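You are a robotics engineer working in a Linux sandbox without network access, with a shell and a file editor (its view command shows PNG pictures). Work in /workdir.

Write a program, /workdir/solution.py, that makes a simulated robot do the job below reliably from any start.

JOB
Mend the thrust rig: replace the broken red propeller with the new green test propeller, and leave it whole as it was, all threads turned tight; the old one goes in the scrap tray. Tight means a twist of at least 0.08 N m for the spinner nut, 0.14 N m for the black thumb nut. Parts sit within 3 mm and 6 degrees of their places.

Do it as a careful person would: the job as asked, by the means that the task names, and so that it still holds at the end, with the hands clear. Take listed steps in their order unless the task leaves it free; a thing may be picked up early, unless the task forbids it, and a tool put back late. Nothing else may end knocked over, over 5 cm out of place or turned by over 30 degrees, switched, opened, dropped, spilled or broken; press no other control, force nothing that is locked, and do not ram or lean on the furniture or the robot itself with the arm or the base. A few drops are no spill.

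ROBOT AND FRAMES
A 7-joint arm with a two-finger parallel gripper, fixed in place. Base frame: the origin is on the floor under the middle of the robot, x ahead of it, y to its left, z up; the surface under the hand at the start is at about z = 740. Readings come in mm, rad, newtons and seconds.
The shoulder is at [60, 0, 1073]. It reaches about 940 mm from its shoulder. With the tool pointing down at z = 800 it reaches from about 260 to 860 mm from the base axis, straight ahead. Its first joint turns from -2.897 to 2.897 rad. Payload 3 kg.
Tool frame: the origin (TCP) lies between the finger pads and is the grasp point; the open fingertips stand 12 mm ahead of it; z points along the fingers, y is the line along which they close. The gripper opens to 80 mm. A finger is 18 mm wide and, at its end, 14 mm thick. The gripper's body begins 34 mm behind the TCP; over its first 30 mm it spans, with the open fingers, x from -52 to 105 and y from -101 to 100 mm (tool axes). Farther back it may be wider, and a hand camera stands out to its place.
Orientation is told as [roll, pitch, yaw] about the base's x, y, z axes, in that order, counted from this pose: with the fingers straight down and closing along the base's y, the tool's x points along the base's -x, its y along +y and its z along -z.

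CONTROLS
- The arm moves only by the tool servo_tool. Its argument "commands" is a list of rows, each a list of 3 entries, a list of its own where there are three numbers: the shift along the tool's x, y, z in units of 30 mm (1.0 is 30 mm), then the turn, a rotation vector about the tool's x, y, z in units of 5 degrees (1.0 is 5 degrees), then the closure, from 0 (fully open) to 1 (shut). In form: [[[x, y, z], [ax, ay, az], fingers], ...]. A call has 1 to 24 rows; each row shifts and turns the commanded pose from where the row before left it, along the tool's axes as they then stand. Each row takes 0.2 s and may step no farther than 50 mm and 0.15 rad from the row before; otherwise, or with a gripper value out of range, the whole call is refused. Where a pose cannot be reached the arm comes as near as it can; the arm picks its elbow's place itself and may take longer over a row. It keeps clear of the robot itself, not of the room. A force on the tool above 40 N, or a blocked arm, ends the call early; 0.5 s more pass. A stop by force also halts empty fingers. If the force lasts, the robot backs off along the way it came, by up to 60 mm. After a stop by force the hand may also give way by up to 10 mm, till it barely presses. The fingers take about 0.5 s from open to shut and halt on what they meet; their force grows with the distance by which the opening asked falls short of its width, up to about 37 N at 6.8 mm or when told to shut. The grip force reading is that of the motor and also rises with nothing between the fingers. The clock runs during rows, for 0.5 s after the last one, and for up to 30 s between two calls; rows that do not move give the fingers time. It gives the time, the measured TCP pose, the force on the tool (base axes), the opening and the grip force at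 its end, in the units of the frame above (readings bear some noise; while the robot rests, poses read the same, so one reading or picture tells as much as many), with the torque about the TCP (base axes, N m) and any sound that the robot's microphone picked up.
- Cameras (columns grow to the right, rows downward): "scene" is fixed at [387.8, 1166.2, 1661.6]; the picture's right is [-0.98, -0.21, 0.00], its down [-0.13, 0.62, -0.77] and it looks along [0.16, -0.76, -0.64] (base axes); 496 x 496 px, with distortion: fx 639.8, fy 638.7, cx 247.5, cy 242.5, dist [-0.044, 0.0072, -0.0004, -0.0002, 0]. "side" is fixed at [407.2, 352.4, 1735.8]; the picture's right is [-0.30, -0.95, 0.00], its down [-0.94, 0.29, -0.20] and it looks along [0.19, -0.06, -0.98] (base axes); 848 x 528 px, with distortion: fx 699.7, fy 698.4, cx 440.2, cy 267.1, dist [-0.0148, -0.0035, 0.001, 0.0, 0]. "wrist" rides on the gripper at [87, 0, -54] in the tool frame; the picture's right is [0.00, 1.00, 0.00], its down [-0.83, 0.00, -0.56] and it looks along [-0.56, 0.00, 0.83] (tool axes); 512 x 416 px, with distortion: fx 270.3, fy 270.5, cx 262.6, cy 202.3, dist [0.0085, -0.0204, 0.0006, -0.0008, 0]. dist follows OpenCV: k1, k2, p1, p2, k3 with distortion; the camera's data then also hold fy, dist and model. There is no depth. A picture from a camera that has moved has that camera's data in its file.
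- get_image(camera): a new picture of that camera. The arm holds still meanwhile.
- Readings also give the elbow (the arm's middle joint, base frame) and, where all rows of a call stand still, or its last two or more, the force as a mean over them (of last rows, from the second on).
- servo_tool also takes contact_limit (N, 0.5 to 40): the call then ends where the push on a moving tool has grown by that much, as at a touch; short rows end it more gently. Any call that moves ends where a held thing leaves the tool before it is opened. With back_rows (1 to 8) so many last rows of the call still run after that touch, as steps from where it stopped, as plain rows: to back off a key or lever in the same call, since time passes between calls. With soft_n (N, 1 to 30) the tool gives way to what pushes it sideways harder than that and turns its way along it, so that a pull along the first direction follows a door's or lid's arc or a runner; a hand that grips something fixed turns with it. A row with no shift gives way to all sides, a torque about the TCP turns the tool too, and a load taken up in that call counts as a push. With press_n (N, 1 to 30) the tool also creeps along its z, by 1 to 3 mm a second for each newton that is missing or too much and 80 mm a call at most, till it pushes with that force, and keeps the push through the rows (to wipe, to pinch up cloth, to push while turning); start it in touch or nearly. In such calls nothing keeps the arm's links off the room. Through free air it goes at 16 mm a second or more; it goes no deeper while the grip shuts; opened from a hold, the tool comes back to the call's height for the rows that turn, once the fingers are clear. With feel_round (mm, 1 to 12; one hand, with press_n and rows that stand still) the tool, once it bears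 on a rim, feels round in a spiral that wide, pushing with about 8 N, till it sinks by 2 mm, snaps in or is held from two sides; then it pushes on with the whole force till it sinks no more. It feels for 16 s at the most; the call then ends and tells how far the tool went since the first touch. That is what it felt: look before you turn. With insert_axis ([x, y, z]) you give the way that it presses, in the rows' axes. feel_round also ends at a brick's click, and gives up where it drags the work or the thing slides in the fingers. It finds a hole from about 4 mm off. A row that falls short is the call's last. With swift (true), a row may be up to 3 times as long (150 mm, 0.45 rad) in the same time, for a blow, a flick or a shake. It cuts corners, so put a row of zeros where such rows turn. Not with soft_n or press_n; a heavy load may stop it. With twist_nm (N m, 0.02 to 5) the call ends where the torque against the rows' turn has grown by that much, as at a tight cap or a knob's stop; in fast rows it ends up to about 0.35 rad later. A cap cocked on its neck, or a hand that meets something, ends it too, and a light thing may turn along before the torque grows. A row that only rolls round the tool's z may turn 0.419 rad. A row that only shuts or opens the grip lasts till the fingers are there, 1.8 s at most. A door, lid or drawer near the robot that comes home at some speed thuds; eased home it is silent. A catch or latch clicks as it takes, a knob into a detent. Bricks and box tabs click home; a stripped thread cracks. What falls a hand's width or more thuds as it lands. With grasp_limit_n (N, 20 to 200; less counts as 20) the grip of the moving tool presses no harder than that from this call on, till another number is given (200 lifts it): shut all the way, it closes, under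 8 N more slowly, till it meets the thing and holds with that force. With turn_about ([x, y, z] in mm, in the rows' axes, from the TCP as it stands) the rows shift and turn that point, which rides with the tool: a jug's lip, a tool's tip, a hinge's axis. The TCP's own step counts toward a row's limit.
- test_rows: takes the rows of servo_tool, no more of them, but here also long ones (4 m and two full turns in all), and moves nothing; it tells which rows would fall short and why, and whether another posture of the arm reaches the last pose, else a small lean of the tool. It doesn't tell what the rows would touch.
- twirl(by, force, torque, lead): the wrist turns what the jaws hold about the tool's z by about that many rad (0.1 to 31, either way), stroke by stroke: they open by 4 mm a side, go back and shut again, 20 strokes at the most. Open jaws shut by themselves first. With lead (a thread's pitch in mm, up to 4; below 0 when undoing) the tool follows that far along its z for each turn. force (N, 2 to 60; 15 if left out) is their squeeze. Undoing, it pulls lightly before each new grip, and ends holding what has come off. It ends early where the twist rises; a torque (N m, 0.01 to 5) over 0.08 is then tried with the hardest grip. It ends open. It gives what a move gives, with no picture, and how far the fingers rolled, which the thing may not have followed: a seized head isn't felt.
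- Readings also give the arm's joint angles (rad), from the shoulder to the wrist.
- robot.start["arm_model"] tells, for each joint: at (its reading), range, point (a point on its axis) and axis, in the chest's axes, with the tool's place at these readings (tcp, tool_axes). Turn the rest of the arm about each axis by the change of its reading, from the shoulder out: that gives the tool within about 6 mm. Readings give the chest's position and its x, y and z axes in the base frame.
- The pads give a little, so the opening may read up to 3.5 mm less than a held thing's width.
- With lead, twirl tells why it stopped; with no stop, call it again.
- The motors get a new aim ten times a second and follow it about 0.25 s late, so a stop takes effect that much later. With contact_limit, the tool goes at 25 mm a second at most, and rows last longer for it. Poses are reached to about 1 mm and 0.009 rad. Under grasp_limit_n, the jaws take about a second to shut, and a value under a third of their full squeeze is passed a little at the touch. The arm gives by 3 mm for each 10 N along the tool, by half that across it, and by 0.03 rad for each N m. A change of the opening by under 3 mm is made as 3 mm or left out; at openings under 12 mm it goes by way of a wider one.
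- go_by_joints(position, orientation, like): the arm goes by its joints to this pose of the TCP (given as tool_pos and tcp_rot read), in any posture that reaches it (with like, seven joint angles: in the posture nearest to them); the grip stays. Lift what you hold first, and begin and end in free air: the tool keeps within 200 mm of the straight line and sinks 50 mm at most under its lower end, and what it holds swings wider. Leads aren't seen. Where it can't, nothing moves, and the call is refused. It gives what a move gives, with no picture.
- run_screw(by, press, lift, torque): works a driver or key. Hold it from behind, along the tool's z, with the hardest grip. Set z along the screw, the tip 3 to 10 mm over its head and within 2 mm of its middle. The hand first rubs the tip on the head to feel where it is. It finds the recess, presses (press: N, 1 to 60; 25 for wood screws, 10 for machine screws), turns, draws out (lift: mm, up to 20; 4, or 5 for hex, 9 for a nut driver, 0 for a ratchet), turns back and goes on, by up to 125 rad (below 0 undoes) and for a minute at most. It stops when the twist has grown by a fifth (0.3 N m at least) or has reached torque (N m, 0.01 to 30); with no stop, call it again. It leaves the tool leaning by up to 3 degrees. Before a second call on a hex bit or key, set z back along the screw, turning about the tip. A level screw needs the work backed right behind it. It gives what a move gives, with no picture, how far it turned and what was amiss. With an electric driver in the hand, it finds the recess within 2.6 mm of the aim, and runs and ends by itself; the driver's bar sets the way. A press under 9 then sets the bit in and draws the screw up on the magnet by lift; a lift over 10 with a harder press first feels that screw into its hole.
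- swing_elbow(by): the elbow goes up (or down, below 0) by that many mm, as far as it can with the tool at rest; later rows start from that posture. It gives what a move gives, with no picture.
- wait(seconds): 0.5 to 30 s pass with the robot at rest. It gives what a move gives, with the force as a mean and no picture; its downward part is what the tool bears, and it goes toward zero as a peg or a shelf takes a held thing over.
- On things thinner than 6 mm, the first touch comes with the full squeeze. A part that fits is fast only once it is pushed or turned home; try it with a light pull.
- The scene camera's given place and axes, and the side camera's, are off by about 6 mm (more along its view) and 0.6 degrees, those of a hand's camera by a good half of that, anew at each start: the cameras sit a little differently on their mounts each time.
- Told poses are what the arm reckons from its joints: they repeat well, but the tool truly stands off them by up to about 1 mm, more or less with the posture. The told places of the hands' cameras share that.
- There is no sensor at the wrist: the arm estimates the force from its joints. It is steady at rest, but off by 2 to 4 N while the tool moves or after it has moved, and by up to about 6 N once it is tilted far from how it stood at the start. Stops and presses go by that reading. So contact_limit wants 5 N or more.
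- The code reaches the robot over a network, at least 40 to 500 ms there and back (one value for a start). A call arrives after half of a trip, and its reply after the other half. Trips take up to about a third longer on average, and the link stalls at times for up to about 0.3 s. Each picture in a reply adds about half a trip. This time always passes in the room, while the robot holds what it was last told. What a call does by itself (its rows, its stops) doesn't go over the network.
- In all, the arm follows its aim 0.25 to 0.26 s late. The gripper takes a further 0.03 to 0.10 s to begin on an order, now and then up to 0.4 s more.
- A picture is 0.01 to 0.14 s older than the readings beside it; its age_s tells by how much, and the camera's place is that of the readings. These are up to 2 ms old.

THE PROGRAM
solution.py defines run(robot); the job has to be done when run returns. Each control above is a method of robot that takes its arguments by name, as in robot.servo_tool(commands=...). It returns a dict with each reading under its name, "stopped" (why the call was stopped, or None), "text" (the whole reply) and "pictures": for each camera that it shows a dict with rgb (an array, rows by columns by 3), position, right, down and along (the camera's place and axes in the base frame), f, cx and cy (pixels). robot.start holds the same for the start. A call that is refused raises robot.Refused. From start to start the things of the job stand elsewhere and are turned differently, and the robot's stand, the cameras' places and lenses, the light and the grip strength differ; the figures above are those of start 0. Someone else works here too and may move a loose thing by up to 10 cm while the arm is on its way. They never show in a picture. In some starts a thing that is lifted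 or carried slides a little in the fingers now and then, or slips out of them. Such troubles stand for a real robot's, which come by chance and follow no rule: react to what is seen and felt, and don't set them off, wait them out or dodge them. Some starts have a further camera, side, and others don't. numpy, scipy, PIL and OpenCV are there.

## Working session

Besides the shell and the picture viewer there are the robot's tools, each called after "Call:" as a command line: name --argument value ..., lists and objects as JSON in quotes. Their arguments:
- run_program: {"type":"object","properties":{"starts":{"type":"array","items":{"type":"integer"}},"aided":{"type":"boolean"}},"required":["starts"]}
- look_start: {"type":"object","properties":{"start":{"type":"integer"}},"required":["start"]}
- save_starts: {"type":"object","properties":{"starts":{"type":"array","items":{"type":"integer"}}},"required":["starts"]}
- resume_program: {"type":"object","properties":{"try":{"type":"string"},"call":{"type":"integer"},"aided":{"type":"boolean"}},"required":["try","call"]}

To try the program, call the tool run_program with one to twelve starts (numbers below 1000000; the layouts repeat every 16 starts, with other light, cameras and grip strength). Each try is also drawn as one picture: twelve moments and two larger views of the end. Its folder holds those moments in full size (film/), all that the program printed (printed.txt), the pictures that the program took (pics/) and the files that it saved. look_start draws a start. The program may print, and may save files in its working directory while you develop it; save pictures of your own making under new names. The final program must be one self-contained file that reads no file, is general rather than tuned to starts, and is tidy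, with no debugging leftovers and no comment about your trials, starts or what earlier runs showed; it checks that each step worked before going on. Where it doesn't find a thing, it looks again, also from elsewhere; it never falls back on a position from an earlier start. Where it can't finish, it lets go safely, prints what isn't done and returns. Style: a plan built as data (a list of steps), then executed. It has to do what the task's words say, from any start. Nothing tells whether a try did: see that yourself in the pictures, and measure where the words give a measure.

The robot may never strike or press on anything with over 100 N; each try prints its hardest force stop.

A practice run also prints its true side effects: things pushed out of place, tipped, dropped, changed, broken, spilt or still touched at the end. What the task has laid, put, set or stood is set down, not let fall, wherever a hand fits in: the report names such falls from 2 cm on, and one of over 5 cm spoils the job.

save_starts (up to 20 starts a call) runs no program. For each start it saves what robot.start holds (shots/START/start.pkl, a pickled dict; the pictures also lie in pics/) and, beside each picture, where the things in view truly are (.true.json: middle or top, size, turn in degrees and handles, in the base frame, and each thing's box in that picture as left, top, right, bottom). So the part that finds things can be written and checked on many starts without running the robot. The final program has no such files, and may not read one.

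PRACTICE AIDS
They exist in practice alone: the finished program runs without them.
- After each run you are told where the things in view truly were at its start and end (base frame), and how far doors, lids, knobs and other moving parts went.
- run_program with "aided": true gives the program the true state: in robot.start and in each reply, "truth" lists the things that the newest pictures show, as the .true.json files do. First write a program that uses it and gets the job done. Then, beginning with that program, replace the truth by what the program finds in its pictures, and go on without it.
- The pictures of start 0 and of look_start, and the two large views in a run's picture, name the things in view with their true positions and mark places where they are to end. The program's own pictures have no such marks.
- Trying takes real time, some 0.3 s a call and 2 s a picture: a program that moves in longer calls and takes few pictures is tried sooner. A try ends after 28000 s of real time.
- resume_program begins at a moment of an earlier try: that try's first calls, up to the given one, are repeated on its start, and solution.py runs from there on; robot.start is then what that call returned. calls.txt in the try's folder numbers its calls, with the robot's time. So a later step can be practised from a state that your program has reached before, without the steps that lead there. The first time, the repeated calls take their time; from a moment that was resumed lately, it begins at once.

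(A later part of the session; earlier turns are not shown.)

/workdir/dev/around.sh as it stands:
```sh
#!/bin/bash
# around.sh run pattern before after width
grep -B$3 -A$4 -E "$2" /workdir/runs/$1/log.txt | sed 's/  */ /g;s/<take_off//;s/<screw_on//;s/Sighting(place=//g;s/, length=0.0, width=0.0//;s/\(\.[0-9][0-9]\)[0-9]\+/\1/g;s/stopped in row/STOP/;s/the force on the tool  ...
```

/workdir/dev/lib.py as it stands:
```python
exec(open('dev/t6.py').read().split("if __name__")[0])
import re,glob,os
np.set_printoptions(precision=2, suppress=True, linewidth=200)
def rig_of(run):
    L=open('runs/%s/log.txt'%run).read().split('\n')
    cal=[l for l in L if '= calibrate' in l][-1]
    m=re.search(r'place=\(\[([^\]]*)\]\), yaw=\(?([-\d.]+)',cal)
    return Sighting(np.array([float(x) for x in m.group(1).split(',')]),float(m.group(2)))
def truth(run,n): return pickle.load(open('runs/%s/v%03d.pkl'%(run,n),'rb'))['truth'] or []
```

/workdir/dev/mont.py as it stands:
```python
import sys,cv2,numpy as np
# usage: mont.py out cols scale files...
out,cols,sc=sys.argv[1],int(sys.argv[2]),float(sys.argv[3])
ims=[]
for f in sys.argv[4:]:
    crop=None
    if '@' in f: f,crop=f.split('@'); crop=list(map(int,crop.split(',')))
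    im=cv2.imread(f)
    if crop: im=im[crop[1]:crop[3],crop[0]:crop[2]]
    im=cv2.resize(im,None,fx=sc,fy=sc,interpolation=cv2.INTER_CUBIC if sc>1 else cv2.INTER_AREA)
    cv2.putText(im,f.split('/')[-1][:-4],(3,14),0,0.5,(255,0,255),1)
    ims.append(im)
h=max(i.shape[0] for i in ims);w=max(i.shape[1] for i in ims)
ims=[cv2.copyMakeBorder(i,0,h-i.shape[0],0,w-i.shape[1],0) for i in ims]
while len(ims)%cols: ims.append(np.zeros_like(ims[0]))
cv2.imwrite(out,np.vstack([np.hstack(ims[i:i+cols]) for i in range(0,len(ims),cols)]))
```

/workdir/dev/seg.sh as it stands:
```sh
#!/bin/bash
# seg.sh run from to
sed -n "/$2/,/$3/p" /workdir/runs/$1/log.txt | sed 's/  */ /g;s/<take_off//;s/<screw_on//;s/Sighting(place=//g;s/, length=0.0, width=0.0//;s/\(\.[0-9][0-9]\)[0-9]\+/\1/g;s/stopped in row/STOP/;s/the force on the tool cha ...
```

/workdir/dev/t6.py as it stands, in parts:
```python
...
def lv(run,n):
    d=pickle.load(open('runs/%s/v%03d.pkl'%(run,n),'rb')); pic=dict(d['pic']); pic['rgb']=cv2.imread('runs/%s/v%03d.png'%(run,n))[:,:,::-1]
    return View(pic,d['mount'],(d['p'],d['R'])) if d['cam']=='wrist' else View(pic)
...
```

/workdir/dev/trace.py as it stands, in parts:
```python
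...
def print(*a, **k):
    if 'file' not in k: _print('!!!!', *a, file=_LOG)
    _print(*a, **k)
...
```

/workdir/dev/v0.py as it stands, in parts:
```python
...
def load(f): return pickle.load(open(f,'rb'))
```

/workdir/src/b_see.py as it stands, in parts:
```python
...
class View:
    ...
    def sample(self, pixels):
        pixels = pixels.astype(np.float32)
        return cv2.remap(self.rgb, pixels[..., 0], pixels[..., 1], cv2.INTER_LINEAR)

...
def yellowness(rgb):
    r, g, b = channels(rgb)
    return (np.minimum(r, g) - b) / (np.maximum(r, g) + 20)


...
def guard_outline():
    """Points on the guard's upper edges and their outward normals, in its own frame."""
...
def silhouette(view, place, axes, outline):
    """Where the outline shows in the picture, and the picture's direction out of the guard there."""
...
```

```bash
cd /workdir; dev/seg.sh 023_start0 '#### screw the spinner' 'does not get to its place' 170 | head -24; echo; dev/around.sh 023_start1 'does not get to its place' 6 0 170 | head -7; for s in 4 9 14 22; do python - runs/023_start$s <<'EOF'
import sys,pickle,glob
d=sys.argv[1]; last=None; L=open(d+'/log.txt').read().split('\n'); out=[]
for f in sorted(glob.glob(d+'/v*.pkl')):
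    for t in pickle.load(open(f,'rb'))['truth'] or []:
        if 'centre' in t and 'green' in t['name'] and 805<t['centre'][2]<815 and t['yaw']!=last:
            last=t['yaw']; n=f[-8:-4]; out.append((n,[l.split()[3] for l in L if ' '+n+' ' in l][0][5:30],last))
print(d,out)
EOF
done
```

```text
#### screw the spinner nut on tight t=640
 361 642.8 travel<look_at<confirm [361.5 238.9 932. ] y0.67 [-0.2 -0.1] F [ 1.5 0.2 -0.1] Tz 0.21 op 79.6 g 0.0 
 362 642.8 v077 look<look_at<confirm wrist 
 = find_nuts [([382.14, 255.29, 756. ]), yaw=-2.74, score=(1.0), length=(12.73), width=(8.85))]
 363 647.5 travel<look_at<come_close [388.7 247.1 906. ] y2.14 [-0.2 0.3] F [-1. 0.2 1.2] Tz 0.34 op 79.6 g 0.1 
 364 651.9 creep<travel<look_at conta=12 [388.1 246.8 815.9] y2.14 [-0.2 0.3] F [-0.5 1.5 0. ] Tz 0.29 op 79.6 g 0.1 
 365 651.9 v078 look<look_at<come_close wrist 
 = find_nuts [([383.22, 256.02, 756. ]), yaw=2.12, score=(1.0), length=(14.99), width=(8.95))]
 366 653.5 centre_nut<start_thread [383. 256.8 781.5] y2.14 [-0.2 0.3] F [0.5 0. 1.2] Tz 0.19 op 39.6 g 0.0 
 367 655.5 creep<centre_nut<start_thread conta=12 [383.9 255.9 754.2] y2.14 [-0.2 0.3] F [0.4 1. 1.5] Tz 0.22 op 39.6 g 0.0 
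 368 657.0 settle<centre_nut<start_thread [383.1 256.8 754.7] y2.15 [-0.1 -0.1] F [0.5 0.1 0.7] Tz 0.22 op 39.6 g 0.0 
 369 658.4 settle<centre_nut<start_thread [382.7 255.8 754.1] y2.14 [ 0.4 -0.1] F [-0.2 0.4 -0.1] Tz 0.23 op 39.6 g 0.0 
 370 660.5 grip<shut_on<centre_nut grasp=20 [382.7 255.8 754.1] y2.14 [ 0.4 -0.1] F [-0.1 0.3 -0.2] Tz 0.23 op 15.2 g 17.4 
 371 662.5 centre_nut<start_thread [383.1 255.9 754.6] y0.57 [ 0.3 -0.2] F [-0.8 -0.5 -0.4] Tz 0.19 op 31.2 g 0.1 
 372 664.3 grip<shut_on<centre_nut grasp=20 [383.1 255.8 754.6] y0.58 [ 0.2 -0.2] F [-0.8 -0.5 -0.4] Tz 0.18 op 15.2 g 17.5 
 373 665.3 grip<shut_on<centre_nut grasp=200 [383.1 255.9 754.6] y0.58 [ 0.2 -0.2] F [-0.8 -0.5 -0.4] Tz 0.17 op 14.8 g 37.1 
 374 665.3 v079 look<centre_nut<start_thread wrist 
 375 666.9 lift<centre_nut<start_thread conta=11 [382.9 255.8 762.1] y0.58 [ 0.3 -0.2] F [-1. 0.1 -0.7] Tz 0.11 op 14.8 g 37.2 
 376 666.9 v080 look<centre_nut<start_thread wrist 
 377 672.5 carry<_dropping<start_thread [556.8 412. 845.4] y0.97 [0.1 0.2] F [ 0.6 0.1 -0.4] Tz 0.17 op 14.8 g 37.3 
 378 674.4 carry<_dropping<start_thread [615.5 411.3 850.4] y1.07 [-0.1 0.2] F [-0.7 0. -0.2] Tz 0.22 op 14.8 g 37.0 out of reach, approached as far as the arm can: row 6
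 379 675.7 creep<close_in<start_thread conta=12 [619.2 409.7 848.1] y1.06 [-0.1 -0.1] F [0.4 0.6 0.2] Tz 0.18 op 14.8 g 36.7 
!!!! screw the spinner nut on tight: the hand does not get to its place

 705 1474.0 lift<centre_nut<start_thread conta=11 [429.7 267.4 762.2] y0.53 [ 0.2 -0.3] F [ 0.7 -0.3 -0.5] Tz -0.16 op 20.0 g 46.1 
 706 1474.0 v135 look<centre_nut<start_thread wrist [('black thu', [430, 268, 754], 156, 180)]
 707 1479.5 carry<_dropping<start_thread [556.8 439.2 817.4] y0.84 [0.2 0. ] F [ 1.1 -0.2 -0.2] Tz -0.12 op 20.0 g 45.4 out of reach, approached as far as the arm can: ro
 708 1480.6 carry<_dropping<start_thread [557.9 439.3 817.7] y0.84 [0.3 0.1] F [ 0.7 -0.6 0.5] Tz -0.14 op 20.0 g 45.9 out of reach, approached as far as the arm can: row
 709 1481.6 creep<close_in<start_thread conta=12 [558.3 438.6 817.4] y0.84 [0.4 0.1] F [-0.1 -1.4 1.5] Tz -0.08 op 20.0 g 46.3 out of reach, approached as far as the arm 
 710 1483.1 creep<close_in<start_thread conta=12 [565.1 437. 821.9] y0.86 [ 0.6 -0.2] F [-1.4 -0.3 0.1] Tz -0.08 op 20.0 g 46.2 out of reach, approached as far as the arm
!!!! screw the far thumb nut on tight: the hand does not get to its place
runs/023_start4 [('v065', 'mount_propeller', -144.0), ('v081', '', -104.0), ('v088', 'pick_guard<hold', -105.0)]
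runs/023_start9 [('v072', 'mount_propeller', -140.0), ('v088', '', -120.0)]
runs/023_start14 [('v094', 'mount_propeller', -162.0), ('v097', 'mount_propeller', -144.0), ('v113', '', -86.0)]
runs/023_start22 [('v082', 'mount_propeller', -121.0)]
```

```bash
cd /workdir; grep -h 'out of reach, app' runs/023_*/log.txt | cut -c1-400 | sed 's/  */ /g' | head -4; grep -c 'out of reach, app' runs/023_*/log.txt runs/017_*/log.txt | tr '\n' ' '; echo; sed -n '375,380p' runs/023_start0/calls.txt | cut -c1-300; grep -n 'v082' -A8 runs/023_start22/log.txt | sed 's/  */ /g' | cut -c1-200; python - <<'EOF'
import pickle
s=pickle.load(open('/workdir/shots/0/start.pkl','rb')); print(s['arm_model'])
EOF
```

```text
 378 674.4 carry<_dropping<start_thread [615.5 411.3 850.4] y1.07 [-0.1 0.2] F [-0.7 0. -0.2] Tz 0.22 op 14.8 g 37.0 out of reach, approached as far as the arm can: row 6 (row 6: joint 1 at its end (1 is at the shoulder); short
 407 728.9 carry<_dropping<start_thread [620. 410. 850.3] y1.06 [ 0.2 -0.1] F [0.1 1.4 1. ] Tz 0.22 op 14.8 g 36.8 out of reach, approached as far as the arm can: row 6 (row 6: joint 1 at its end (1 is at the shoulder); short
 408 729.7 creep<close_in<start_thread conta=12 [620.1 409.6 850.3] y1.06 [ 0.1 -0.2] F [ 0.7 -0.2 -0.1] Tz 0.21 op 14.8 g 36.9 out of reach, approached as far as the arm can: row 1 (row 1: joint 1 at its end (1 is at the shoulder); short
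 437 783.8 carry<_dropping<start_thread [615.2 411.2 850.9] y1.06 [ 0.1 -0.2] F [ 0.2 0.2 -0.2] Tz 0.13 op 14.8 g 36.9 out of reach, approached as far as the arm can: row 6 (row 6: joint 1 at its end (1 is at the shoulder); short
runs/023_start0/log.txt:9 runs/023_start1/log.txt:29 runs/023_start12/log.txt:0 runs/023_start14/log.txt:0 runs/023_start2/log.txt:0 runs/023_start21/log.txt:0 runs/023_start22/log.txt:0 runs/023_start3/log.txt:0 runs/023_start4/log.txt:0 runs/023_start5/log.txt:0 runs/023_start7/log.txt:0 runs/023_start9/log.txt:2 runs/017_start10/log.txt:0 runs/017_start11/log.txt:0 runs/017_start15/log.txt:0 runs/017_start2/log.txt:0 runs/017_start20/log.txt:0 runs/017_start21/log.txt:15 runs/017_start22/log.txt:0 runs/017_start23/log.txt:0 runs/017_start27/log.txt:0 runs/017_start4/log.txt:0 runs/017_start7/log.txt:0 runs/017_start8/log.txt:0 
375 666.9 s servo_tool
376 667.0 s get_image
377 672.5 s servo_tool
378 674.4 s servo_tool
379 675.7 s servo_tool
380 675.8 s get_image
503: 387 812.6 v082 look<mount_propeller wrist [('green tes', [725, 412, 811], -121, 0)]
504- 388 814.6 let_go<mount_propeller [725.9 411.5 820.9] y1.04 [-0.2 0.1] F [-2.1 -0.1 0.7] Tz 0.06 op 28.0 g 0.1 
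505- 389 816.7 creep<let_go<mount_propeller conta=12 [725.5 410.8 844.7] y1.04 [-0.2 0.1] F [-1.7 0.2 -0.3] Tz -0.05 op 28.0 g 0.0 
506- 390 816.7 v083 look<mount_propeller wrist [('green tes', [725, 412, 811], -121, 0)]
507- 391 819.1 rise<travel<look_at [726.5 411.3 907.5] y1.04 [-0.2 0.1] F [-2. -0.1 -0.6] Tz 0.00 op 28.0 g 0.0 
508- 392 821.6 travel<look_at<blades_on_shaft [705.5 399.3 906.8] y0.56 [ 0.2 -0.1] F [-0.1 -0.9 -0.6] Tz 0.05 op 28.0 g 0.0 
509- 393 821.6 v084 look<look_at<blades_on_shaft wrist [('green tes', [725, 412, 811], -121, 0)]
510- = find_propeller Sighting(place=([722.24, 405.07, 812.8 ]), yaw=1.043427048126813, score=(0.15698587127158556), length=(123.45000500722314), width=(19.908230278395898))
511- = blades_on_shaft 1.043427048126813
{'at': [0.72693, -0.35064, 0.0075, 2.36702, 0.00279, 1.12486, 0.73234], 'range': [[-2.86234, 2.86234], [-1.72788, 1.72788], [-2.86234, 2.86234], [0.10472, 3.03687], [-2.86234, 2.86234], [-0.57596, 3.12414], [-3.64774, 2.07694]], 'point': [[60.0, 0.0, 0.0], [60.0, 0.0, 0.0], [-21.1, -72.1, 296.8], [36.4, -20.2, 325.1], [320.2, 235.5, 234.0], [320.2, 235.5, 234.0], [385.7, 294.4, 127.0]], 'axis': [[0.0, 0.0, 1.0], [-0.6645, 0.7473, 0.0], [-0.2567, -0.2282, 0.9392], [-0.6698, 0.7426, -0.0026], [0.6708, 0.6035, -0.4311], [-0.6689, 0.7434, 0.0], [0.0002, 0.0001, -1.0]], 'slides': [False, False, False, False, False, False, False], 'tcp': [385.7, 294.4, 27.0], 'tool_axes': [[-1.0, -0.0003, -0.0002], [-0.0003, 1.0, 0.0001], [0.0002, 0.0001, -1.0]]}
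```

```bash
cd /workdir; dev/around.sh 023_start2 'DROPAT' 0 14 230 | head -16; dev/around.sh 023_start7 'DROPAT near' 0 32 200 | grep -v -E 'travel|rise|recover|overviews' | head -22
```

```text
DROPAT red propeller out [-42. -0. 106.]
!!!! put the red propeller in the scrap tray: the red propeller slipped from the fingers
 254 532.9 v048 look wrist [('broken re', [662, 463, 752], -80, 0)]
 255 534.7 recover [682.8 411.2 848.3] y0.45 [-0.1 0.3] F [ 0.8 -0.2 -1.2] Tz 0.00 op 29.9 g 0.0 
 256 537.9 recover conta=20 [682.8 411.4 907.3] y0.45 [0. 0.2] F [ 0.5 0.9 -1.8] Tz -0.12 op 29.9 g 0.2 
 257 541.4 travel<look_at<confirm [763.5 87.2 931.9] y0.12 [-0.1 -0. ] F [ 0. 0.6 -0.9] Tz 0.03 op 29.9 g 0.1 
 258 541.4 v049 look<look_at<confirm wrist [('scrap tra', [790, 90, 755], -90, 0)]
 = find_tray ([791. , 90.64, 763.9 ]), yaw=1.53, score=0.90)
 259 545.9 travel<look_at<confirm [656.7 411.7 931.7] y-0.00 [0. 0.2] F [ 1.6 -2.2 -0.8] Tz -0.07 op 29.9 g 0.1 
 260 545.9 v050 look<look_at<confirm wrist [('broken re', [662, 463, 752], -80, 0)]
 = find_propeller ([665.53, 457.47, 746.9 ]), yaw=1.75, score=(0.50), length=(109.31), width=(21.73))
 261 548.0 travel<look_at<confirm [637.5 457.6 931.8] y-0.00 [0. 0.1] F [ 0.8 -0.2 -1.8] Tz -0.06 op 29.9 g 0.0 
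 262 548.0 v051 look<look_at<confirm wrist [('broken re', [662, 463, 752], -80, 0)]
 = find_propeller ([666.24, 455.95, 746.9 ]), yaw=1.75, score=(0.5), length=(110.15), width=(22.38))
 263 549.8 overviews<find_fallen<seek [637.9 457.2 932.1] y-0.00 [-0.4 -0.2] F [ 0.2 0.2 -1.3] Tz -0.07 op 80.0 g 0.0 
DROPAT near thumb nut out [ -59. -131. 77.]
!!!! take off the near thumb nut: the near thumb nut slipped from the fingers
 91 164.2 v020 look wrist [('black thu', [635, 343, 746], -178, 0)]
 95 170.7 v021 look<look_at<confirm wrist [('black thu', [635, 343, 746], -178, 0)]
 = find_nuts [([635.83, 342.17, 748.5 ]), yaw=-3.10, score=(1.0), length=(20.59), width=(18.52))]
 = find_changes [([633.48, 345.53, 750.5 ]), yaw=0.0, score=0.34, eye=([502.98, 465.08, 966.3 ]))]
 = roomiest (([633.78, 343.94, 756.27]), (0.49), ([ 0.17, -0.31, 0. ]))
 99 176.6 grab<hold [584.9 460.8 915.2] y0.00 [0.1 0.1] F [-0.3 -1.3 -0.5] Tz 0.02 op 36.0 g 0.0 
 103 188.8 grab<hold conta=7 [633.1 342.9 762.3] y0.50 [ 9.5 -18.1] F [-0.6 -1.5 0.3] Tz 0.08 op 36.0 g 0.1 STOP 6: (contact)
 104 189.6 grab<hold [632.5 342.7 764.4] y0.50 [ 9.4 -18.1] F [ 0. -0.7 -0.7] Tz 0.00 op 36.0 g 0.0 
 105 190.8 grip<grab<hold grasp=200 [632.4 342.8 764.5] y0.50 [ 9.4 -18.1] F [-1.2 -0.5 0.9] Tz -0.04 op 0.0 g 35.5 
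!!!! take off the near thumb nut: the jaws did not get the near thumb nut
 106 190.8 v023 look wrist [('black thu', [643, 346, 746], 151, 1)]
 111 202.6 v024 look<look_at<confirm wrist [('black thu', [649, 344, 746], 142, 0)]
 = find_nuts [([649.57, 343.18, 748.5 ]), yaw=2.96, score=(1.0), length=(21.19), width=(18.42))]
 = find_changes [([647.07, 345.89, 750.5 ]), yaw=0.0, score=0.33, eye=([502.76, 464.59, 967.09]))]
 = roomiest (([647.08, 344.11, 756.69]), (0.48), ([ 0.24, -0.46, 0. ]))
```

```bash
cd /workdir; dev/around.sh 023_start2 'DROPAT' 0 20 230 | sed -n '16,21p'; grep -h -A3 'DROPAT green' runs/023_start{3,12,14}/log.txt | grep -E 'DROPAT|green tes' | cut -c1-200; grep -h -E 'roomiest|grab<' runs/023_start3/log.txt | sed 's/  */ /g' | cut -c1-150 | sed -n '12,36p'
```

```text
 264 551.4 travel<overviews<find_fallen [635.3 412.1 916.2] y-0.00 [ 0.3 -0.2] F [1. 1.2 0. ] Tz 0.07 op 80.0 g 0.0 
 265 551.4 v052 look<overviews<find_fallen wrist [('broken re', [662, 463, 752], -80, 0)]
 = find_propeller ([743.73, 624.37, 751.9 ]), yaw=-3.14, score=(0.73), length=(102.20), width=(35.00))
!!!! put the red propeller in the scrap tray: the red propeller is out of reach
 266 551.4 v053 look wrist [('broken re', [662, 463, 752], -80, 0)]
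 267 553.5 recover [635.2 412.1 916.4] y-0.00 [ 0.3 -0.2] F [1. 1.2 0. ] Tz 0.06 op 80.0 g 0.0 
DROPAT green propeller in [-14.  -0. 105.]
DROPAT green propeller in [-54.  -0. 105.]
 325  654.4 v065 look wrist [('green tes', [592, 373, 749], 15, 28)]
DROPAT green propeller in [-126.   -1.   61.]
 351  741.8 v074 look wrist [('green tes', [576, 411, 749], -120, 0), ('p guard', [524, 411, 751], -90, 0)]
 257 512.2 grab<hold<take_off [584.4 461.6 916.1] y0.00 [-0.1 -0.2] F [-1.7 -0.4 0.7] Tz 0.09 op 30.7 g 0.0 
 258 516.4 travel<grab<hold [522.9 485.1 906.3] y3.01 [ -5.1 -39.4] F [-2.4 0.4 -0.5] Tz -0.01 op 30.7 g 0.1 
 261 527.6 grab<hold<take_off conta=7 [641.8 470.5 763. ] y3.01 [ -5.1 -39.4] F [-2.7 1.4 1.1] Tz 0.00 op 30.7 g 0.3 
 262 528.8 grip<grab<hold grasp=200 [642. 470.1 763.4] y3.01 [ -5.1 -39.5] F [-3.2 0.6 1.5] Tz -0.07 op 14.2 g 42.3 
 263 528.8 v047 look<grab<hold wrist [('spinner n', [654, 469, 755], 69, 122), ('broken re', [684, 468, 811], -145, 0)]
 264 530.5 lift<grab<hold conta=11 [642.1 470.4 770.7] y3.01 [ -5.1 -39.4] F [-2.5 0.8 -0.5] Tz -0.16 op 14.2 g 42.3 
 265 530.5 v048 look<grab<hold wrist [('spinner n', [654, 469, 762], 69, 122), ('broken re', [684, 468, 811], -145, 0)]
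 = roomiest (([392.52, 326.19, 757.4 ]), (3.021138718615899), ([-0.08, -0.69, 0. ]))
 = roomiest (([731.29, 140.78, 757.5 ]), (1.6057029118347832), ([0., 0., 0.]))
 = roomiest (([505.58, 254.82, 772.5 ]), (1.1246477191930293), ([ 0., -0., 0.]))
 = roomiest (([599.6 , 562.95, 760.3 ]), (-0.7090862289870952), ([-0., -0., 0.]))
 342 663.0 grab<lay_free<pick_propeller [584. 462.3 916. ] y-0.01 [-0.2 -0.1] F [ 0.1 -0. -0.8] Tz -0.09 op 29.8 g 0.0 
 343 665.6 travel<grab<lay_free [599.9 563. 905.9] y-0.71 [0.3 0.3] F [-1.7 -1.7 0.6] Tz -0.05 op 29.8 g 0.1 
 346 674.9 grab<lay_free<pick_propeller conta=7 [599.8 563.4 762. ] y-0.71 [0.3 0.3] F [-0.4 -1.2 1.1] Tz 0.05 op 29.8 g 0.0 
 347 676.2 grip<grab<lay_free grasp=200 [599.7 563.4 761.9] y-0.71 [0.3 0.3] F [-1. -0. 1.8] Tz -0.06 op 0.0 g 32.5 
 = roomiest (([556.38, 540.18, 755.49]), (1.1628573470392087), ([ 0.14, -0.06, 0. ]))
 359 693.7 grab<lay_free<pick_propeller [584.6 462.3 915.7] y-0.00 [ 0.4 -0.3] F [-0.7 0.4 -0.3] Tz 0.02 op 30.1 g 0.1 
 360 697.8 travel<grab<lay_free [547.9 519.3 905.7] y1.16 [ 7.4 -3.2] F [-1.1 1.1 0.7] Tz -0.02 op 30.1 g 0.1 
 363 707.7 grab<lay_free<pick_propeller conta=7 [556.5 539.5 757. ] y1.16 [ 7.4 -3.2] F [-0.4 1.1 0. ] Tz 0.08 op 30.1 g 0.0 
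 364 708.9 grip<grab<lay_free grasp=200 [557.5 541.5 764. ] y1.16 [ 7.9 -3.4] F [-2.6 -1.3 8.7] Tz -0.10 op 0.6 g 42.0 
 = roomiest (([555.69, 522.3 , 754.3 ]), (1.1678749848751502), ([ 0., -0., 0.]))
 375 727.6 grab<lay_free<pick_propeller [584.9 462.5 916.2] y-0.01 [ 0. -0.] F [-1.3 -0.5 0.4] Tz -0.07 op 30.1 g 0.1 
 376 731.2 travel<grab<lay_free [555.6 522.2 905.5] y1.17 [-0.1 0. ] F [-1.2 -0.9 -0.8] Tz -0.03 op 30.1 g 0.0 
 379 740.8 grab<lay_free<pick_propeller conta=7 [554.8 521.6 753.5] y1.17 [-0.1 0. ] F [-0.5 -0.3 0.3] Tz 0.01 op 30.1 g 0.1 
 380 742.2 grip<grab<lay_free grasp=200 [555.6 522.6 758.6] y1.17 [ 0.2 -0.2] F [-1.5 -0.2 6.4] Tz -0.03 op 0.3 g 42.2 
```

```bash
cd /workdir; dev/around.sh 023_start9 'DROPAT guard in' 0 200 200 | grep -v -E 'settle|travel|rise|recover|overviews<' | awk '/#### screw the near/{f=1} {if(!f||n++<0) print}' | cut -c1-210 | head -50; grep -h "p guard" runs/023_start9/log.txt | tail -22 | sed -E "s/.*(v[0-9]+ [a-z_<]+).*\('p guard', ([^)]*)\).*/\1 \2/" | cut -c1-90
```

```text
DROPAT guard in [-66. -1. 131.]
!!!! put the guard on its posts: the guard slipped from the fingers
 455 868.4 v088 look wrist [('green tes', [625, 362, 811], -120, 0), ('spinner n', [625, 362, 826], -102, 0)]
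 459 876.3 v089 look<look_at<confirm wrist [('green tes', [625, 362, 811], -120, 0), ('spinner n', [625, 362, 826], -102, 0)]
 = find_guard ([539.22, 341.4 , 744.1 ]), yaw=1.08, score=0.21, tilt=([0., 0., 0.]))
 = find_leaning_guard ([526.53, 345.24, 756.67]), yaw=1.19, score=(0.66), tilt=([-0.07, -0.17, 0. ]))
 = roomiest (([523.8 , 346.29, 772.4 ]), (1.19), ([-0.07, -0.17, 0. ]))
 465 888.9 v091 look<pick_guard<hold wrist []
 = find_guard ([526.53, 345.24, 756.67]), yaw=1.18, score=0.60, tilt=([-0.07, -0.17, 0. ]))
 = locate_guard (([526.5 , 345.49, 753.68]), ([[ 0.36, -0.92, -0.17], [ 0.93, 0.36, 0.07], [-0.01, -0.19, 0.98]]), (0.81))
 466 891.4 grip_top<pick_guard<hold [519. 349.1 795.7] y1.20 [-4.4 -9.7] F [1.9 0.2 0.3] Tz -0.02 op 33.8 g 0.0 
 467 893.2 creep<grip_top<pick_guard conta=12 [522.7 346.5 772.3] y1.20 [-4.3 -9.7] F [1.5 0. 0.9] Tz -0.09 op 33.8 g 0.1 
 470 897.5 grip<shut_on<grip_top grasp=200 [523.5 346.8 772.7] y1.19 [ -4.2 -10.1] F [0.5 0.6 2.5] Tz 0.02 op 17.4 g 38.6 
 471 897.5 v092 look<pick_guard<hold wrist []
 472 900.4 lift<pick_guard<hold conta=18 [523.3 346.9 793.2] y1.19 [ -4.2 -10.1] F [2. 1. 0.9] Tz -0.06 op 17.4 g 38.5 
 473 900.4 v093 look<pick_guard<hold wrist []
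 474 906.3 carry<_dropping<mount_guard [626.4 361.3 905.2] y1.57 [0.2 0.2] F [2.3 0.3 0.7] Tz 0.07 op 17.4 g 39.3 
 475 906.3 v094 look<mount_guard wrist [('green tes', [625, 362, 811], -120, 0), ('spinner n', [625, 362, 826], -102, 0)]
 = locate_guard (([626.66, 361.35, 886.26]), ([[-0.01, -1. , 0. ], [ 1. , -0.01, -0.01], [ 0.01, 0. , 1. ]]), (0.65))
 476 908.7 creep<close_in<mount_guard conta=12 [625.4 361.4 877. ] y1.57 [-0.3 0. ] F [2.1 1.5 1. ] Tz 0.05 op 17.4 g 39.3 
 477 908.7 v095 look<mount_guard wrist [('green tes', [625, 362, 811], -120, 0), ('spinner n', [625, 362, 826], -102, 0)]
 478 914.8 touch<mount_guard conta=5 [625.6 361.6 859.8] y1.57 [-0.2 0. ] F [0.8 0.9 2.6] Tz 0.04 op 17.4 g 39.4 STOP 24: (contact)
 479 915.9 touch<mount_guard [625.6 361.7 859.8] y1.57 [-0.2 0. ] F [ 0.9 -0.3 3.8] Tz 0.06 op 17.4 g 38.8 
 480 916.7 touch<mount_guard [625.6 361.6 859.7] y1.57 [-0.1 0. ] F [1.2 0.7 4.2] Tz 0.11 op 17.4 g 39.0 
 = touch 859.8
 481 916.7 v096 look<mount_guard wrist [('green tes', [625, 362, 811], -120, 0), ('spinner n', [625, 362, 826], -102, 0)]
 482 918.3 let_go<mount_guard [625.3 361.3 859.3] y1.57 [-0.1 0. ] F [1.8 0.4 2.2] Tz -0.02 op 31.3 g 0.1 
 483 920.8 creep<let_go<mount_guard conta=12 [625.8 361. 895. ] y1.57 [-0.1 0. ] F [1.8 1.3 1.7] Tz -0.32 op 31.3 g 0.1 
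 484 920.8 v097 look<mount_guard wrist [('green tes', [625, 362, 811], -120, 0), ('spinner n', [625, 362, 826], -102, 0)]
 487 925.2 v098 look<check_guard<mount_guard wrist [('green tes', [625, 362, 811], -120, 0), ('spinner n', [625, 362, 826], -102, 0)]
 = locate_guard (([625.78, 361.13, 840.26]), ([[ 0., -1., 0.], [ 1., 0., 0.], [-0., 0., 1.]]), (0.95))
#### look over the rig with its guard t=925
v099 look<overviews<note_scene [625, 361, 850], -90, 0
v105 look<start_thread<screw_on [625, 361, 850], -90, 0
v128 look<start_thread<screw_on [662, 352, 832], -116, 22
v129 look<tighten<screw_on [661, 354, 850], -117, 0
v130 look<tighten<screw_on [661, 354, 850], -117, 0
v138 look<check_guard [661, 354, 850], -117, 0
v139 look [661, 354, 850], -117, 0
v140 look<check_guard [661, 354, 850], -117, 0
v141 look [661, 354, 850], -117, 0
v142 look<check_guard [661, 354, 850], -117, 0
v143 look [661, 354, 850], -117, 0
v144 look<check_guard [661, 354, 850], -117, 0
v145 look [661, 354, 850], -117, 0
v146 look<check_guard [661, 354, 850], -117, 0
v147 look [661, 354, 850], -117, 0
v148 look<check_guard [661, 354, 850], -117, 0
v149 look [661, 354, 850], -117, 0
v150 look<check_guard [661, 354, 850], -117, 0
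v151 look [661, 354, 850], -117, 0
v152 look<check_guard [661, 354, 850], -117, 0
v153 look [661, 354, 850], -117, 0
v154 look<stand_down<<module [661, 354, 850], -117, 0
```

```bash
cd /workdir; dev/around.sh 023_start22 'guard does not show clearly' 5 0 250 | head -12; grep -h 'look<pick_guard' runs/023_start22/log.txt | tail -1 | awk '{print "runs/023_start22/"$3".png"}' > /tmp/f;  grep -h 'look<locate_hub' runs/023_start12/log.txt | tail -1 | awk '{print "runs/023_start12/"$3".png"}' >> /tmp/f; grep -h 'look<overviews' runs/023_start14/log.txt | tail -2 | awk '{print "runs/023_start14/"$3".png"}' >> /tmp/f; grep -h 'look<overviews' runs/023_start7/log.txt | tail -1 | awk '{print "runs/023_start7/"$3".png"}' >> /tmp/f; grep -h 'look<overviews' runs/023_start21/log.txt | tail -1 | awk '{print "runs/023_start21/"$3".png"}' >> /tmp/f; python dev/mont.py view/a.png 3 0.8 $(cat /tmp/f)
```

```text
 535 1135.1 travel<pick_guard<hold [535.9 399.8 906.7] y2.27 [-0.2 -0.2] F [-1.1 -1. -0.6] Tz 0.09 op 0.0 g 0.0 
 536 1138.6 creep<travel<pick_guard conta=12 [536.5 399.7 851. ] y2.27 [-0.1 -0.3] F [-0.8 0.1 -0.1] Tz 0.14 op 0.0 g 0.1 
 537 1138.6 v100 look<pick_guard<hold wrist []
 = find_guard ([528.14, 411.67, 744.8 ]), yaw=2.26, score=0.28, tilt=([0., 0., 0.]))
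 = locate_guard (([525.58, 413.48, 740.35]), ([[-0.65, -0.76, -0.03], [ 0.76, -0.65, 0.03], [-0.04, -0.01, 1. ]]), (0.11))
!!!! put the guard on its posts: the guard does not show clearly
--
 543 1149.3 travel<pick_guard<hold [536.7 398.5 905.8] y2.27 [0.1 0.1] F [-1.7 -0.9 0.2] Tz 0.16 op 30.0 g 0.0 
 544 1152.7 creep<travel<pick_guard conta=12 [536.6 399. 850.7] y2.27 [0.1 0.1] F [-3.2 -0.8 0.4] Tz 0.15 op 30.0 g 0.0 
 545 1152.7 v103 look<pick_guard<hold wrist []
 = find_guard ([527.47, 411. , 744.8 ]), yaw=2.26, score=0.28, tilt=([0., 0., 0.]))
 = locate_guard (([527.02, 412.33, 741.81]), ([[-0.64, -0.77, -0.02], [ 0.77, -0.64, 0.03], [-0.03, 0. , 1. ]]), (0.12))
```

View /workdir/view/a.png

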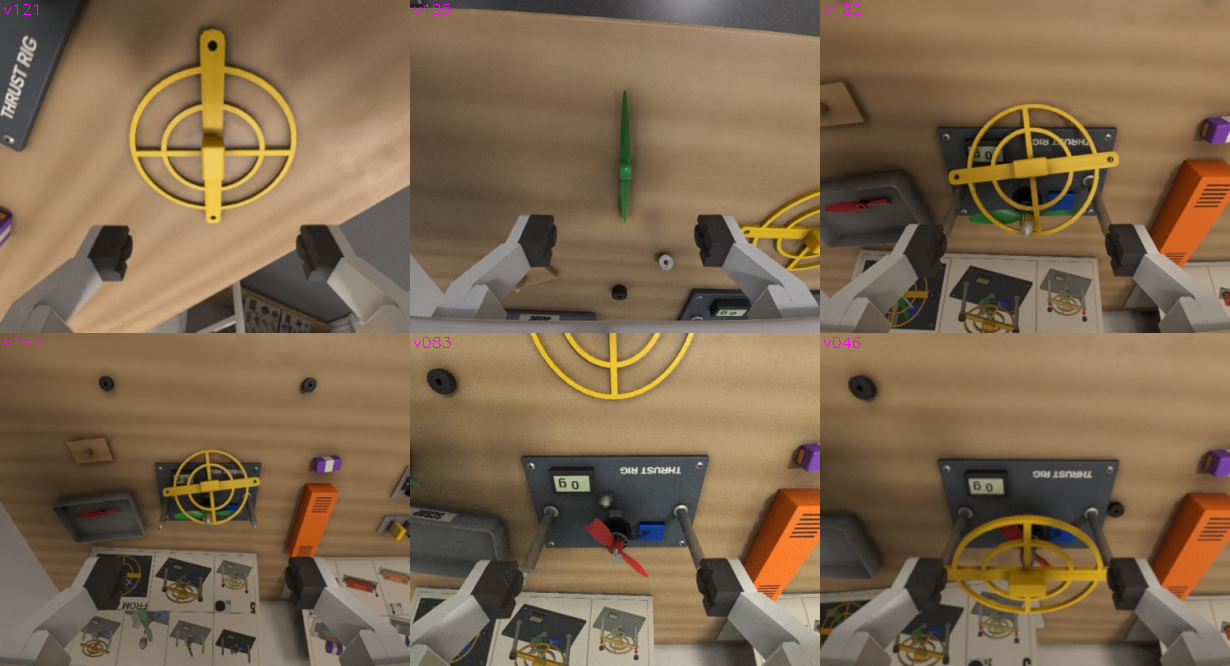

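```bash
cd /workdir; dev/seg.sh 023_start9 '#### screw the near' 'v129' 170 | grep -v -E 'settle|= turn_nut|= roomiest' | awk 'NR>18' | grep -E -B3 -A1 '!!!!|out of reach' | cut -c1-200 | head -48; cat > dev/t9.py <<'EOF'
exec(open('dev/lib.py').read()); exec(open('src/c_arm.py').read())
def cases():
    for d in sorted(glob.glob('runs/01[67]_*')+glob.glob('runs/023_*')):
        L=open(d+'/log.txt').read().split('\n'); seen={}
        for i,l in enumerate(L):
            if '= locate_guard' in l:
                v=[x for x in L[max(i-3,0):i] if ' look<' in x]
                if not v: continue
                w=v[-1].split(); kind=w[3].split('<')[1]
                num=[float(x) for x in re.findall(r'-?\d+\.?\d*(?:e-?\d+)?',l.split('locate_guard')[1])]
                key=(kind,num[2]>800)
                if key in seen: continue
                seen[key]=1
                U,_,V=np.linalg.svd(np.array(num[3:12]).reshape(3,3))
                yield d[5:],int(w[2][1:]),kind,np.array(num[:3]),U@V,num[12]
if __name__=='__main__':
    for run,n,kind,p,R,sh in cases():
        if sh>0.55: continue
        v=lv(run,n); px,out=silhouette(v,p,R,guard_outline())
        ins=yellowness(v.sample((px-out*1.5)[None]))[0]; o=yellowness(v.sample((px+out*3)[None]))[0]
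        print(run,n,kind,round(p[2]),'share',sh,'in',np.percentile(ins,[20,50,80]),'out',np.percentile(o,[20,50,80]))
EOF
python dev/t9.py | head -30
```

```text
 563 1074.3 grab<tip_over<turn_over [461.6 496.9 931.1] y0.89 [-0. 0.2] F [1.9 2.1 1. ] Tz -0.07 op 37.2 g 0.0 
 564 1077.4 travel<grab<tip_over [554.1 464.8 906.2] y2.49 [17.9 23.8] F [1. 0.8 3.4] Tz -0.02 op 37.2 g 0.1 
 565 1081.4 creep<travel<grab conta=12 [527.1 485.5 847.1] y2.49 [17.6 22.5] F [-0.9 -0.8 9.1] Tz -0.24 op 37.2 g 0.0 STOP 17: (contact)
!!!! screw the near thumb nut on tight: STOP 17: (contact)
 566 1081.4 v114 look wrist [('black thu', [484, 517, 750], -138, 90)]
--
 587 1127.7 grab<tip_over<stand_up [484.9 517.5 906.2] y0.48 [-0. -0.2] F [1.2 1.8 2.4] Tz -0.04 op 36.9 g 0.1 
 588 1130.8 travel<grab<tip_over [525.9 441.2 905.4] y2.05 [26.5 13.9] F [2.5 0. 3.7] Tz 0.05 op 36.9 g 0.0 
 589 1136.6 creep<travel<grab conta=12 [499.2 493.5 808.2] y2.04 [24.7 11.9] F [1.8 1.8 2.5] Tz 0.16 op 36.9 g 0.1 STOP 24: (contact)
!!!! screw the near thumb nut on tight: STOP 24: (contact)
 590 1136.6 v116 look wrist [('black thu', [483, 517, 750], -152, 90)]
 591 1137.9 recover [499.6 493.2 808.7] y2.04 [24.8 12. ] F [1.4 1.4 2.2] Tz 0.13 op 45.0 g 0.0 
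 592 1141.2 recover conta=20 [506.7 474.2 847.4] y2.06 [28.3 15.2] F [ 5.1 -0.1 -3.7] Tz 0.34 op 45.0 g 0.0 STOP 13: (contact)
 593 1142.7 rise<travel<look_at [502.6 469.3 864.4] y2.08 [32.9 20.1] F [-4. 4. -2.8] Tz -0.48 op 45.0 g 0.0 STOP 5: the force on the tool passed its limit at 52 N (the r
!!!! screw the near thumb nut on tight: STOP 5: the force on the tool passed its limit at 52 N (the readings are from after the stop); the commanded pose is now the measu
 594 1142.7 v117 look wrist [('black thu', [483, 517, 750], -152, 90)]
 595 1145.6 recover [502.4 470.3 861.3] y2.07 [34.2 20.2] F [2. 0.5 0.3] Tz 0.30 op 53.0 g 0.1 out of reach, approached as far as the arm can: row 1 (row 1: the arm can't
 596 1147.3 recover conta=20 [501.4 467.3 871. ] y2.09 [36.1 22.9] F [ 2.8 1.4 -4.2] Tz 0.22 op 53.0 g 0.1 STOP 5: (contact)
 597 1148.8 rise<travel<look_at [498.2 462.6 886. ] y2.12 [40.5 28.2] F [-0.6 4.5 -2.5] Tz 0.07 op 53.0 g 0.0 STOP 4: the force on the tool passed its limit at 49 N (the 
!!!! screw the near thumb nut on tight: STOP 4: the force on the tool passed its limit at 49 N (the readings are from after the stop); the commanded pose is now the measu
 598 1148.8 v118 look wrist [('black thu', [483, 517, 750], -152, 90)]
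 599 1151.4 recover [497.5 463.9 884. ] y2.11 [41.6 28.7] F [ 3.7 -0.2 1.4] Tz 0.40 op 60.8 g 0.1 out of reach, approached as far as the arm can: row 1 (row 1: the arm ca
 600 1153.3 recover conta=20 [498.2 458.8 895.9] y2.13 [43.6 31.5] F [1.7 2.5 0.8] Tz 0.23 op 60.8 g 0.1 STOP 6: (contact)
016_start1 68 pick_guard 741 share 0.4375 in [0.4  0.49 0.52] out [0.13 0.16 0.19]
016_start11 73 pick_guard 740 share 0.41544117647058826 in [0.4  0.47 0.5 ] out [0.1  0.13 0.16]
016_start11 76 mount_guard 886 share 0.3860294117647059 in [0.33 0.41 0.47] out [0.02 0.13 0.16]
016_start12 71 pick_guard 741 share 0.4889705882352941 in [0.43 0.49 0.53] out [0.13 0.16 0.18]
016_start13 69 pick_guard 741 share 0.4889705882352941 in [0.42 0.48 0.52] out [0.1  0.14 0.16]
016_start13 72 mount_guard 886 share 0.4889705882352941 in [0.3  0.41 0.47] out [0.02 0.13 0.16]
016_start15 68 pick_guard 741 share 0.49264705882352944 in [0.41 0.5  0.54] out [0.12 0.16 0.18]
016_start2 89 pick_guard 742 share 0.5220588235294118 in [0.43 0.5  0.54] out [0.15 0.18 0.2 ]
016_start26 68 pick_guard 741 share 0.5257352941176471 in [0.42 0.48 0.52] out [0.08 0.13 0.15]
016_start6 68 pick_guard 741 share 0.5110294117647058 in [0.42 0.49 0.52] out [0.15 0.18 0.2 ]
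016_start7 74 pick_guard 740 share 0.5036764705882353 in [0.42 0.48 0.52] out [0.15 0.19 0.21]
016_start9 68 pick_guard 741 share 0.5367647058823529 in [0.44 0.5  0.53] out [0.16 0.19 0.21]
017_start10 65 pick_guard 740 share 0.49264705882352944 in [0.43 0.49 0.51] out [0.14 0.18 0.2 ]
017_start11 81 pick_guard 740 share 0.45588235294117646 in [0.4  0.47 0.5 ] out [0.1  0.13 0.16]
017_start11 84 mount_guard 871 share 0.35294117647058826 in [0.33 0.42 0.46] out [0.02 0.13 0.16]
017_start15 65 pick_guard 741 share 0.44485294117647056 in [0.41 0.49 0.54] out [0.12 0.16 0.18]
017_start20 65 pick_guard 741 share 0.5036764705882353 in [0.42 0.5  0.53] out [0.11 0.15 0.17]
017_start23 66 pick_guard 740 share 0.4375 in [0.4  0.47 0.52] out [0.1  0.14 0.16]
017_start23 69 mount_guard 865 share 0.5147058823529411 in [0.33 0.42 0.47] out [0.01 0.14 0.17]
017_start27 65 pick_guard 741 share 0.5036764705882353 in [0.4  0.48 0.52] out [0.1  0.14 0.16]
017_start27 68 mount_guard 870 share 0.5110294117647058 in [0.34 0.43 0.48] out [0.03 0.13 0.17]
017_start4 66 pick_guard 741 share 0.4375 in [0.41 0.46 0.5 ] out [0.12 0.15 0.17]
017_start4 69 mount_guard 871 share 0.4117647058823529 in [0.37 0.44 0.48] out [0.05 0.15 0.18]
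017_start7 65 pick_guard 740 share 0.5147058823529411 in [0.42 0.48 0.52] out [0.15 0.19 0.21]
017_start7 74 mount_guard 871 share 0.5404411764705882 in [0.37 0.45 0.49] out [0.1  0.2  0.22]
017_start8 70 mount_guard 870 share 0.4852941176470588 in [0.36 0.45 0.5 ] out [-0.    0.13  0.16]
023_start1 91 pick_guard 741 share 0.4632352941176471 in [0.4  0.49 0.53] out [0.13 0.16 0.19]
023_start14 110 pick_guard 740 share 0.35661764705882354 in [0.4  0.46 0.49] out [0.16 0.18 0.2 ]
023_start22 40 pick_guard 791 share 0.4889705882352941 in [0.43 0.47 0.51] out [0.02 0.1  0.2 ]
023_start3 120 pick_guard 741 share 0.4522058823529412 in [0.41 0.47 0.51] out [0.14 0.17 0.2 ]
```

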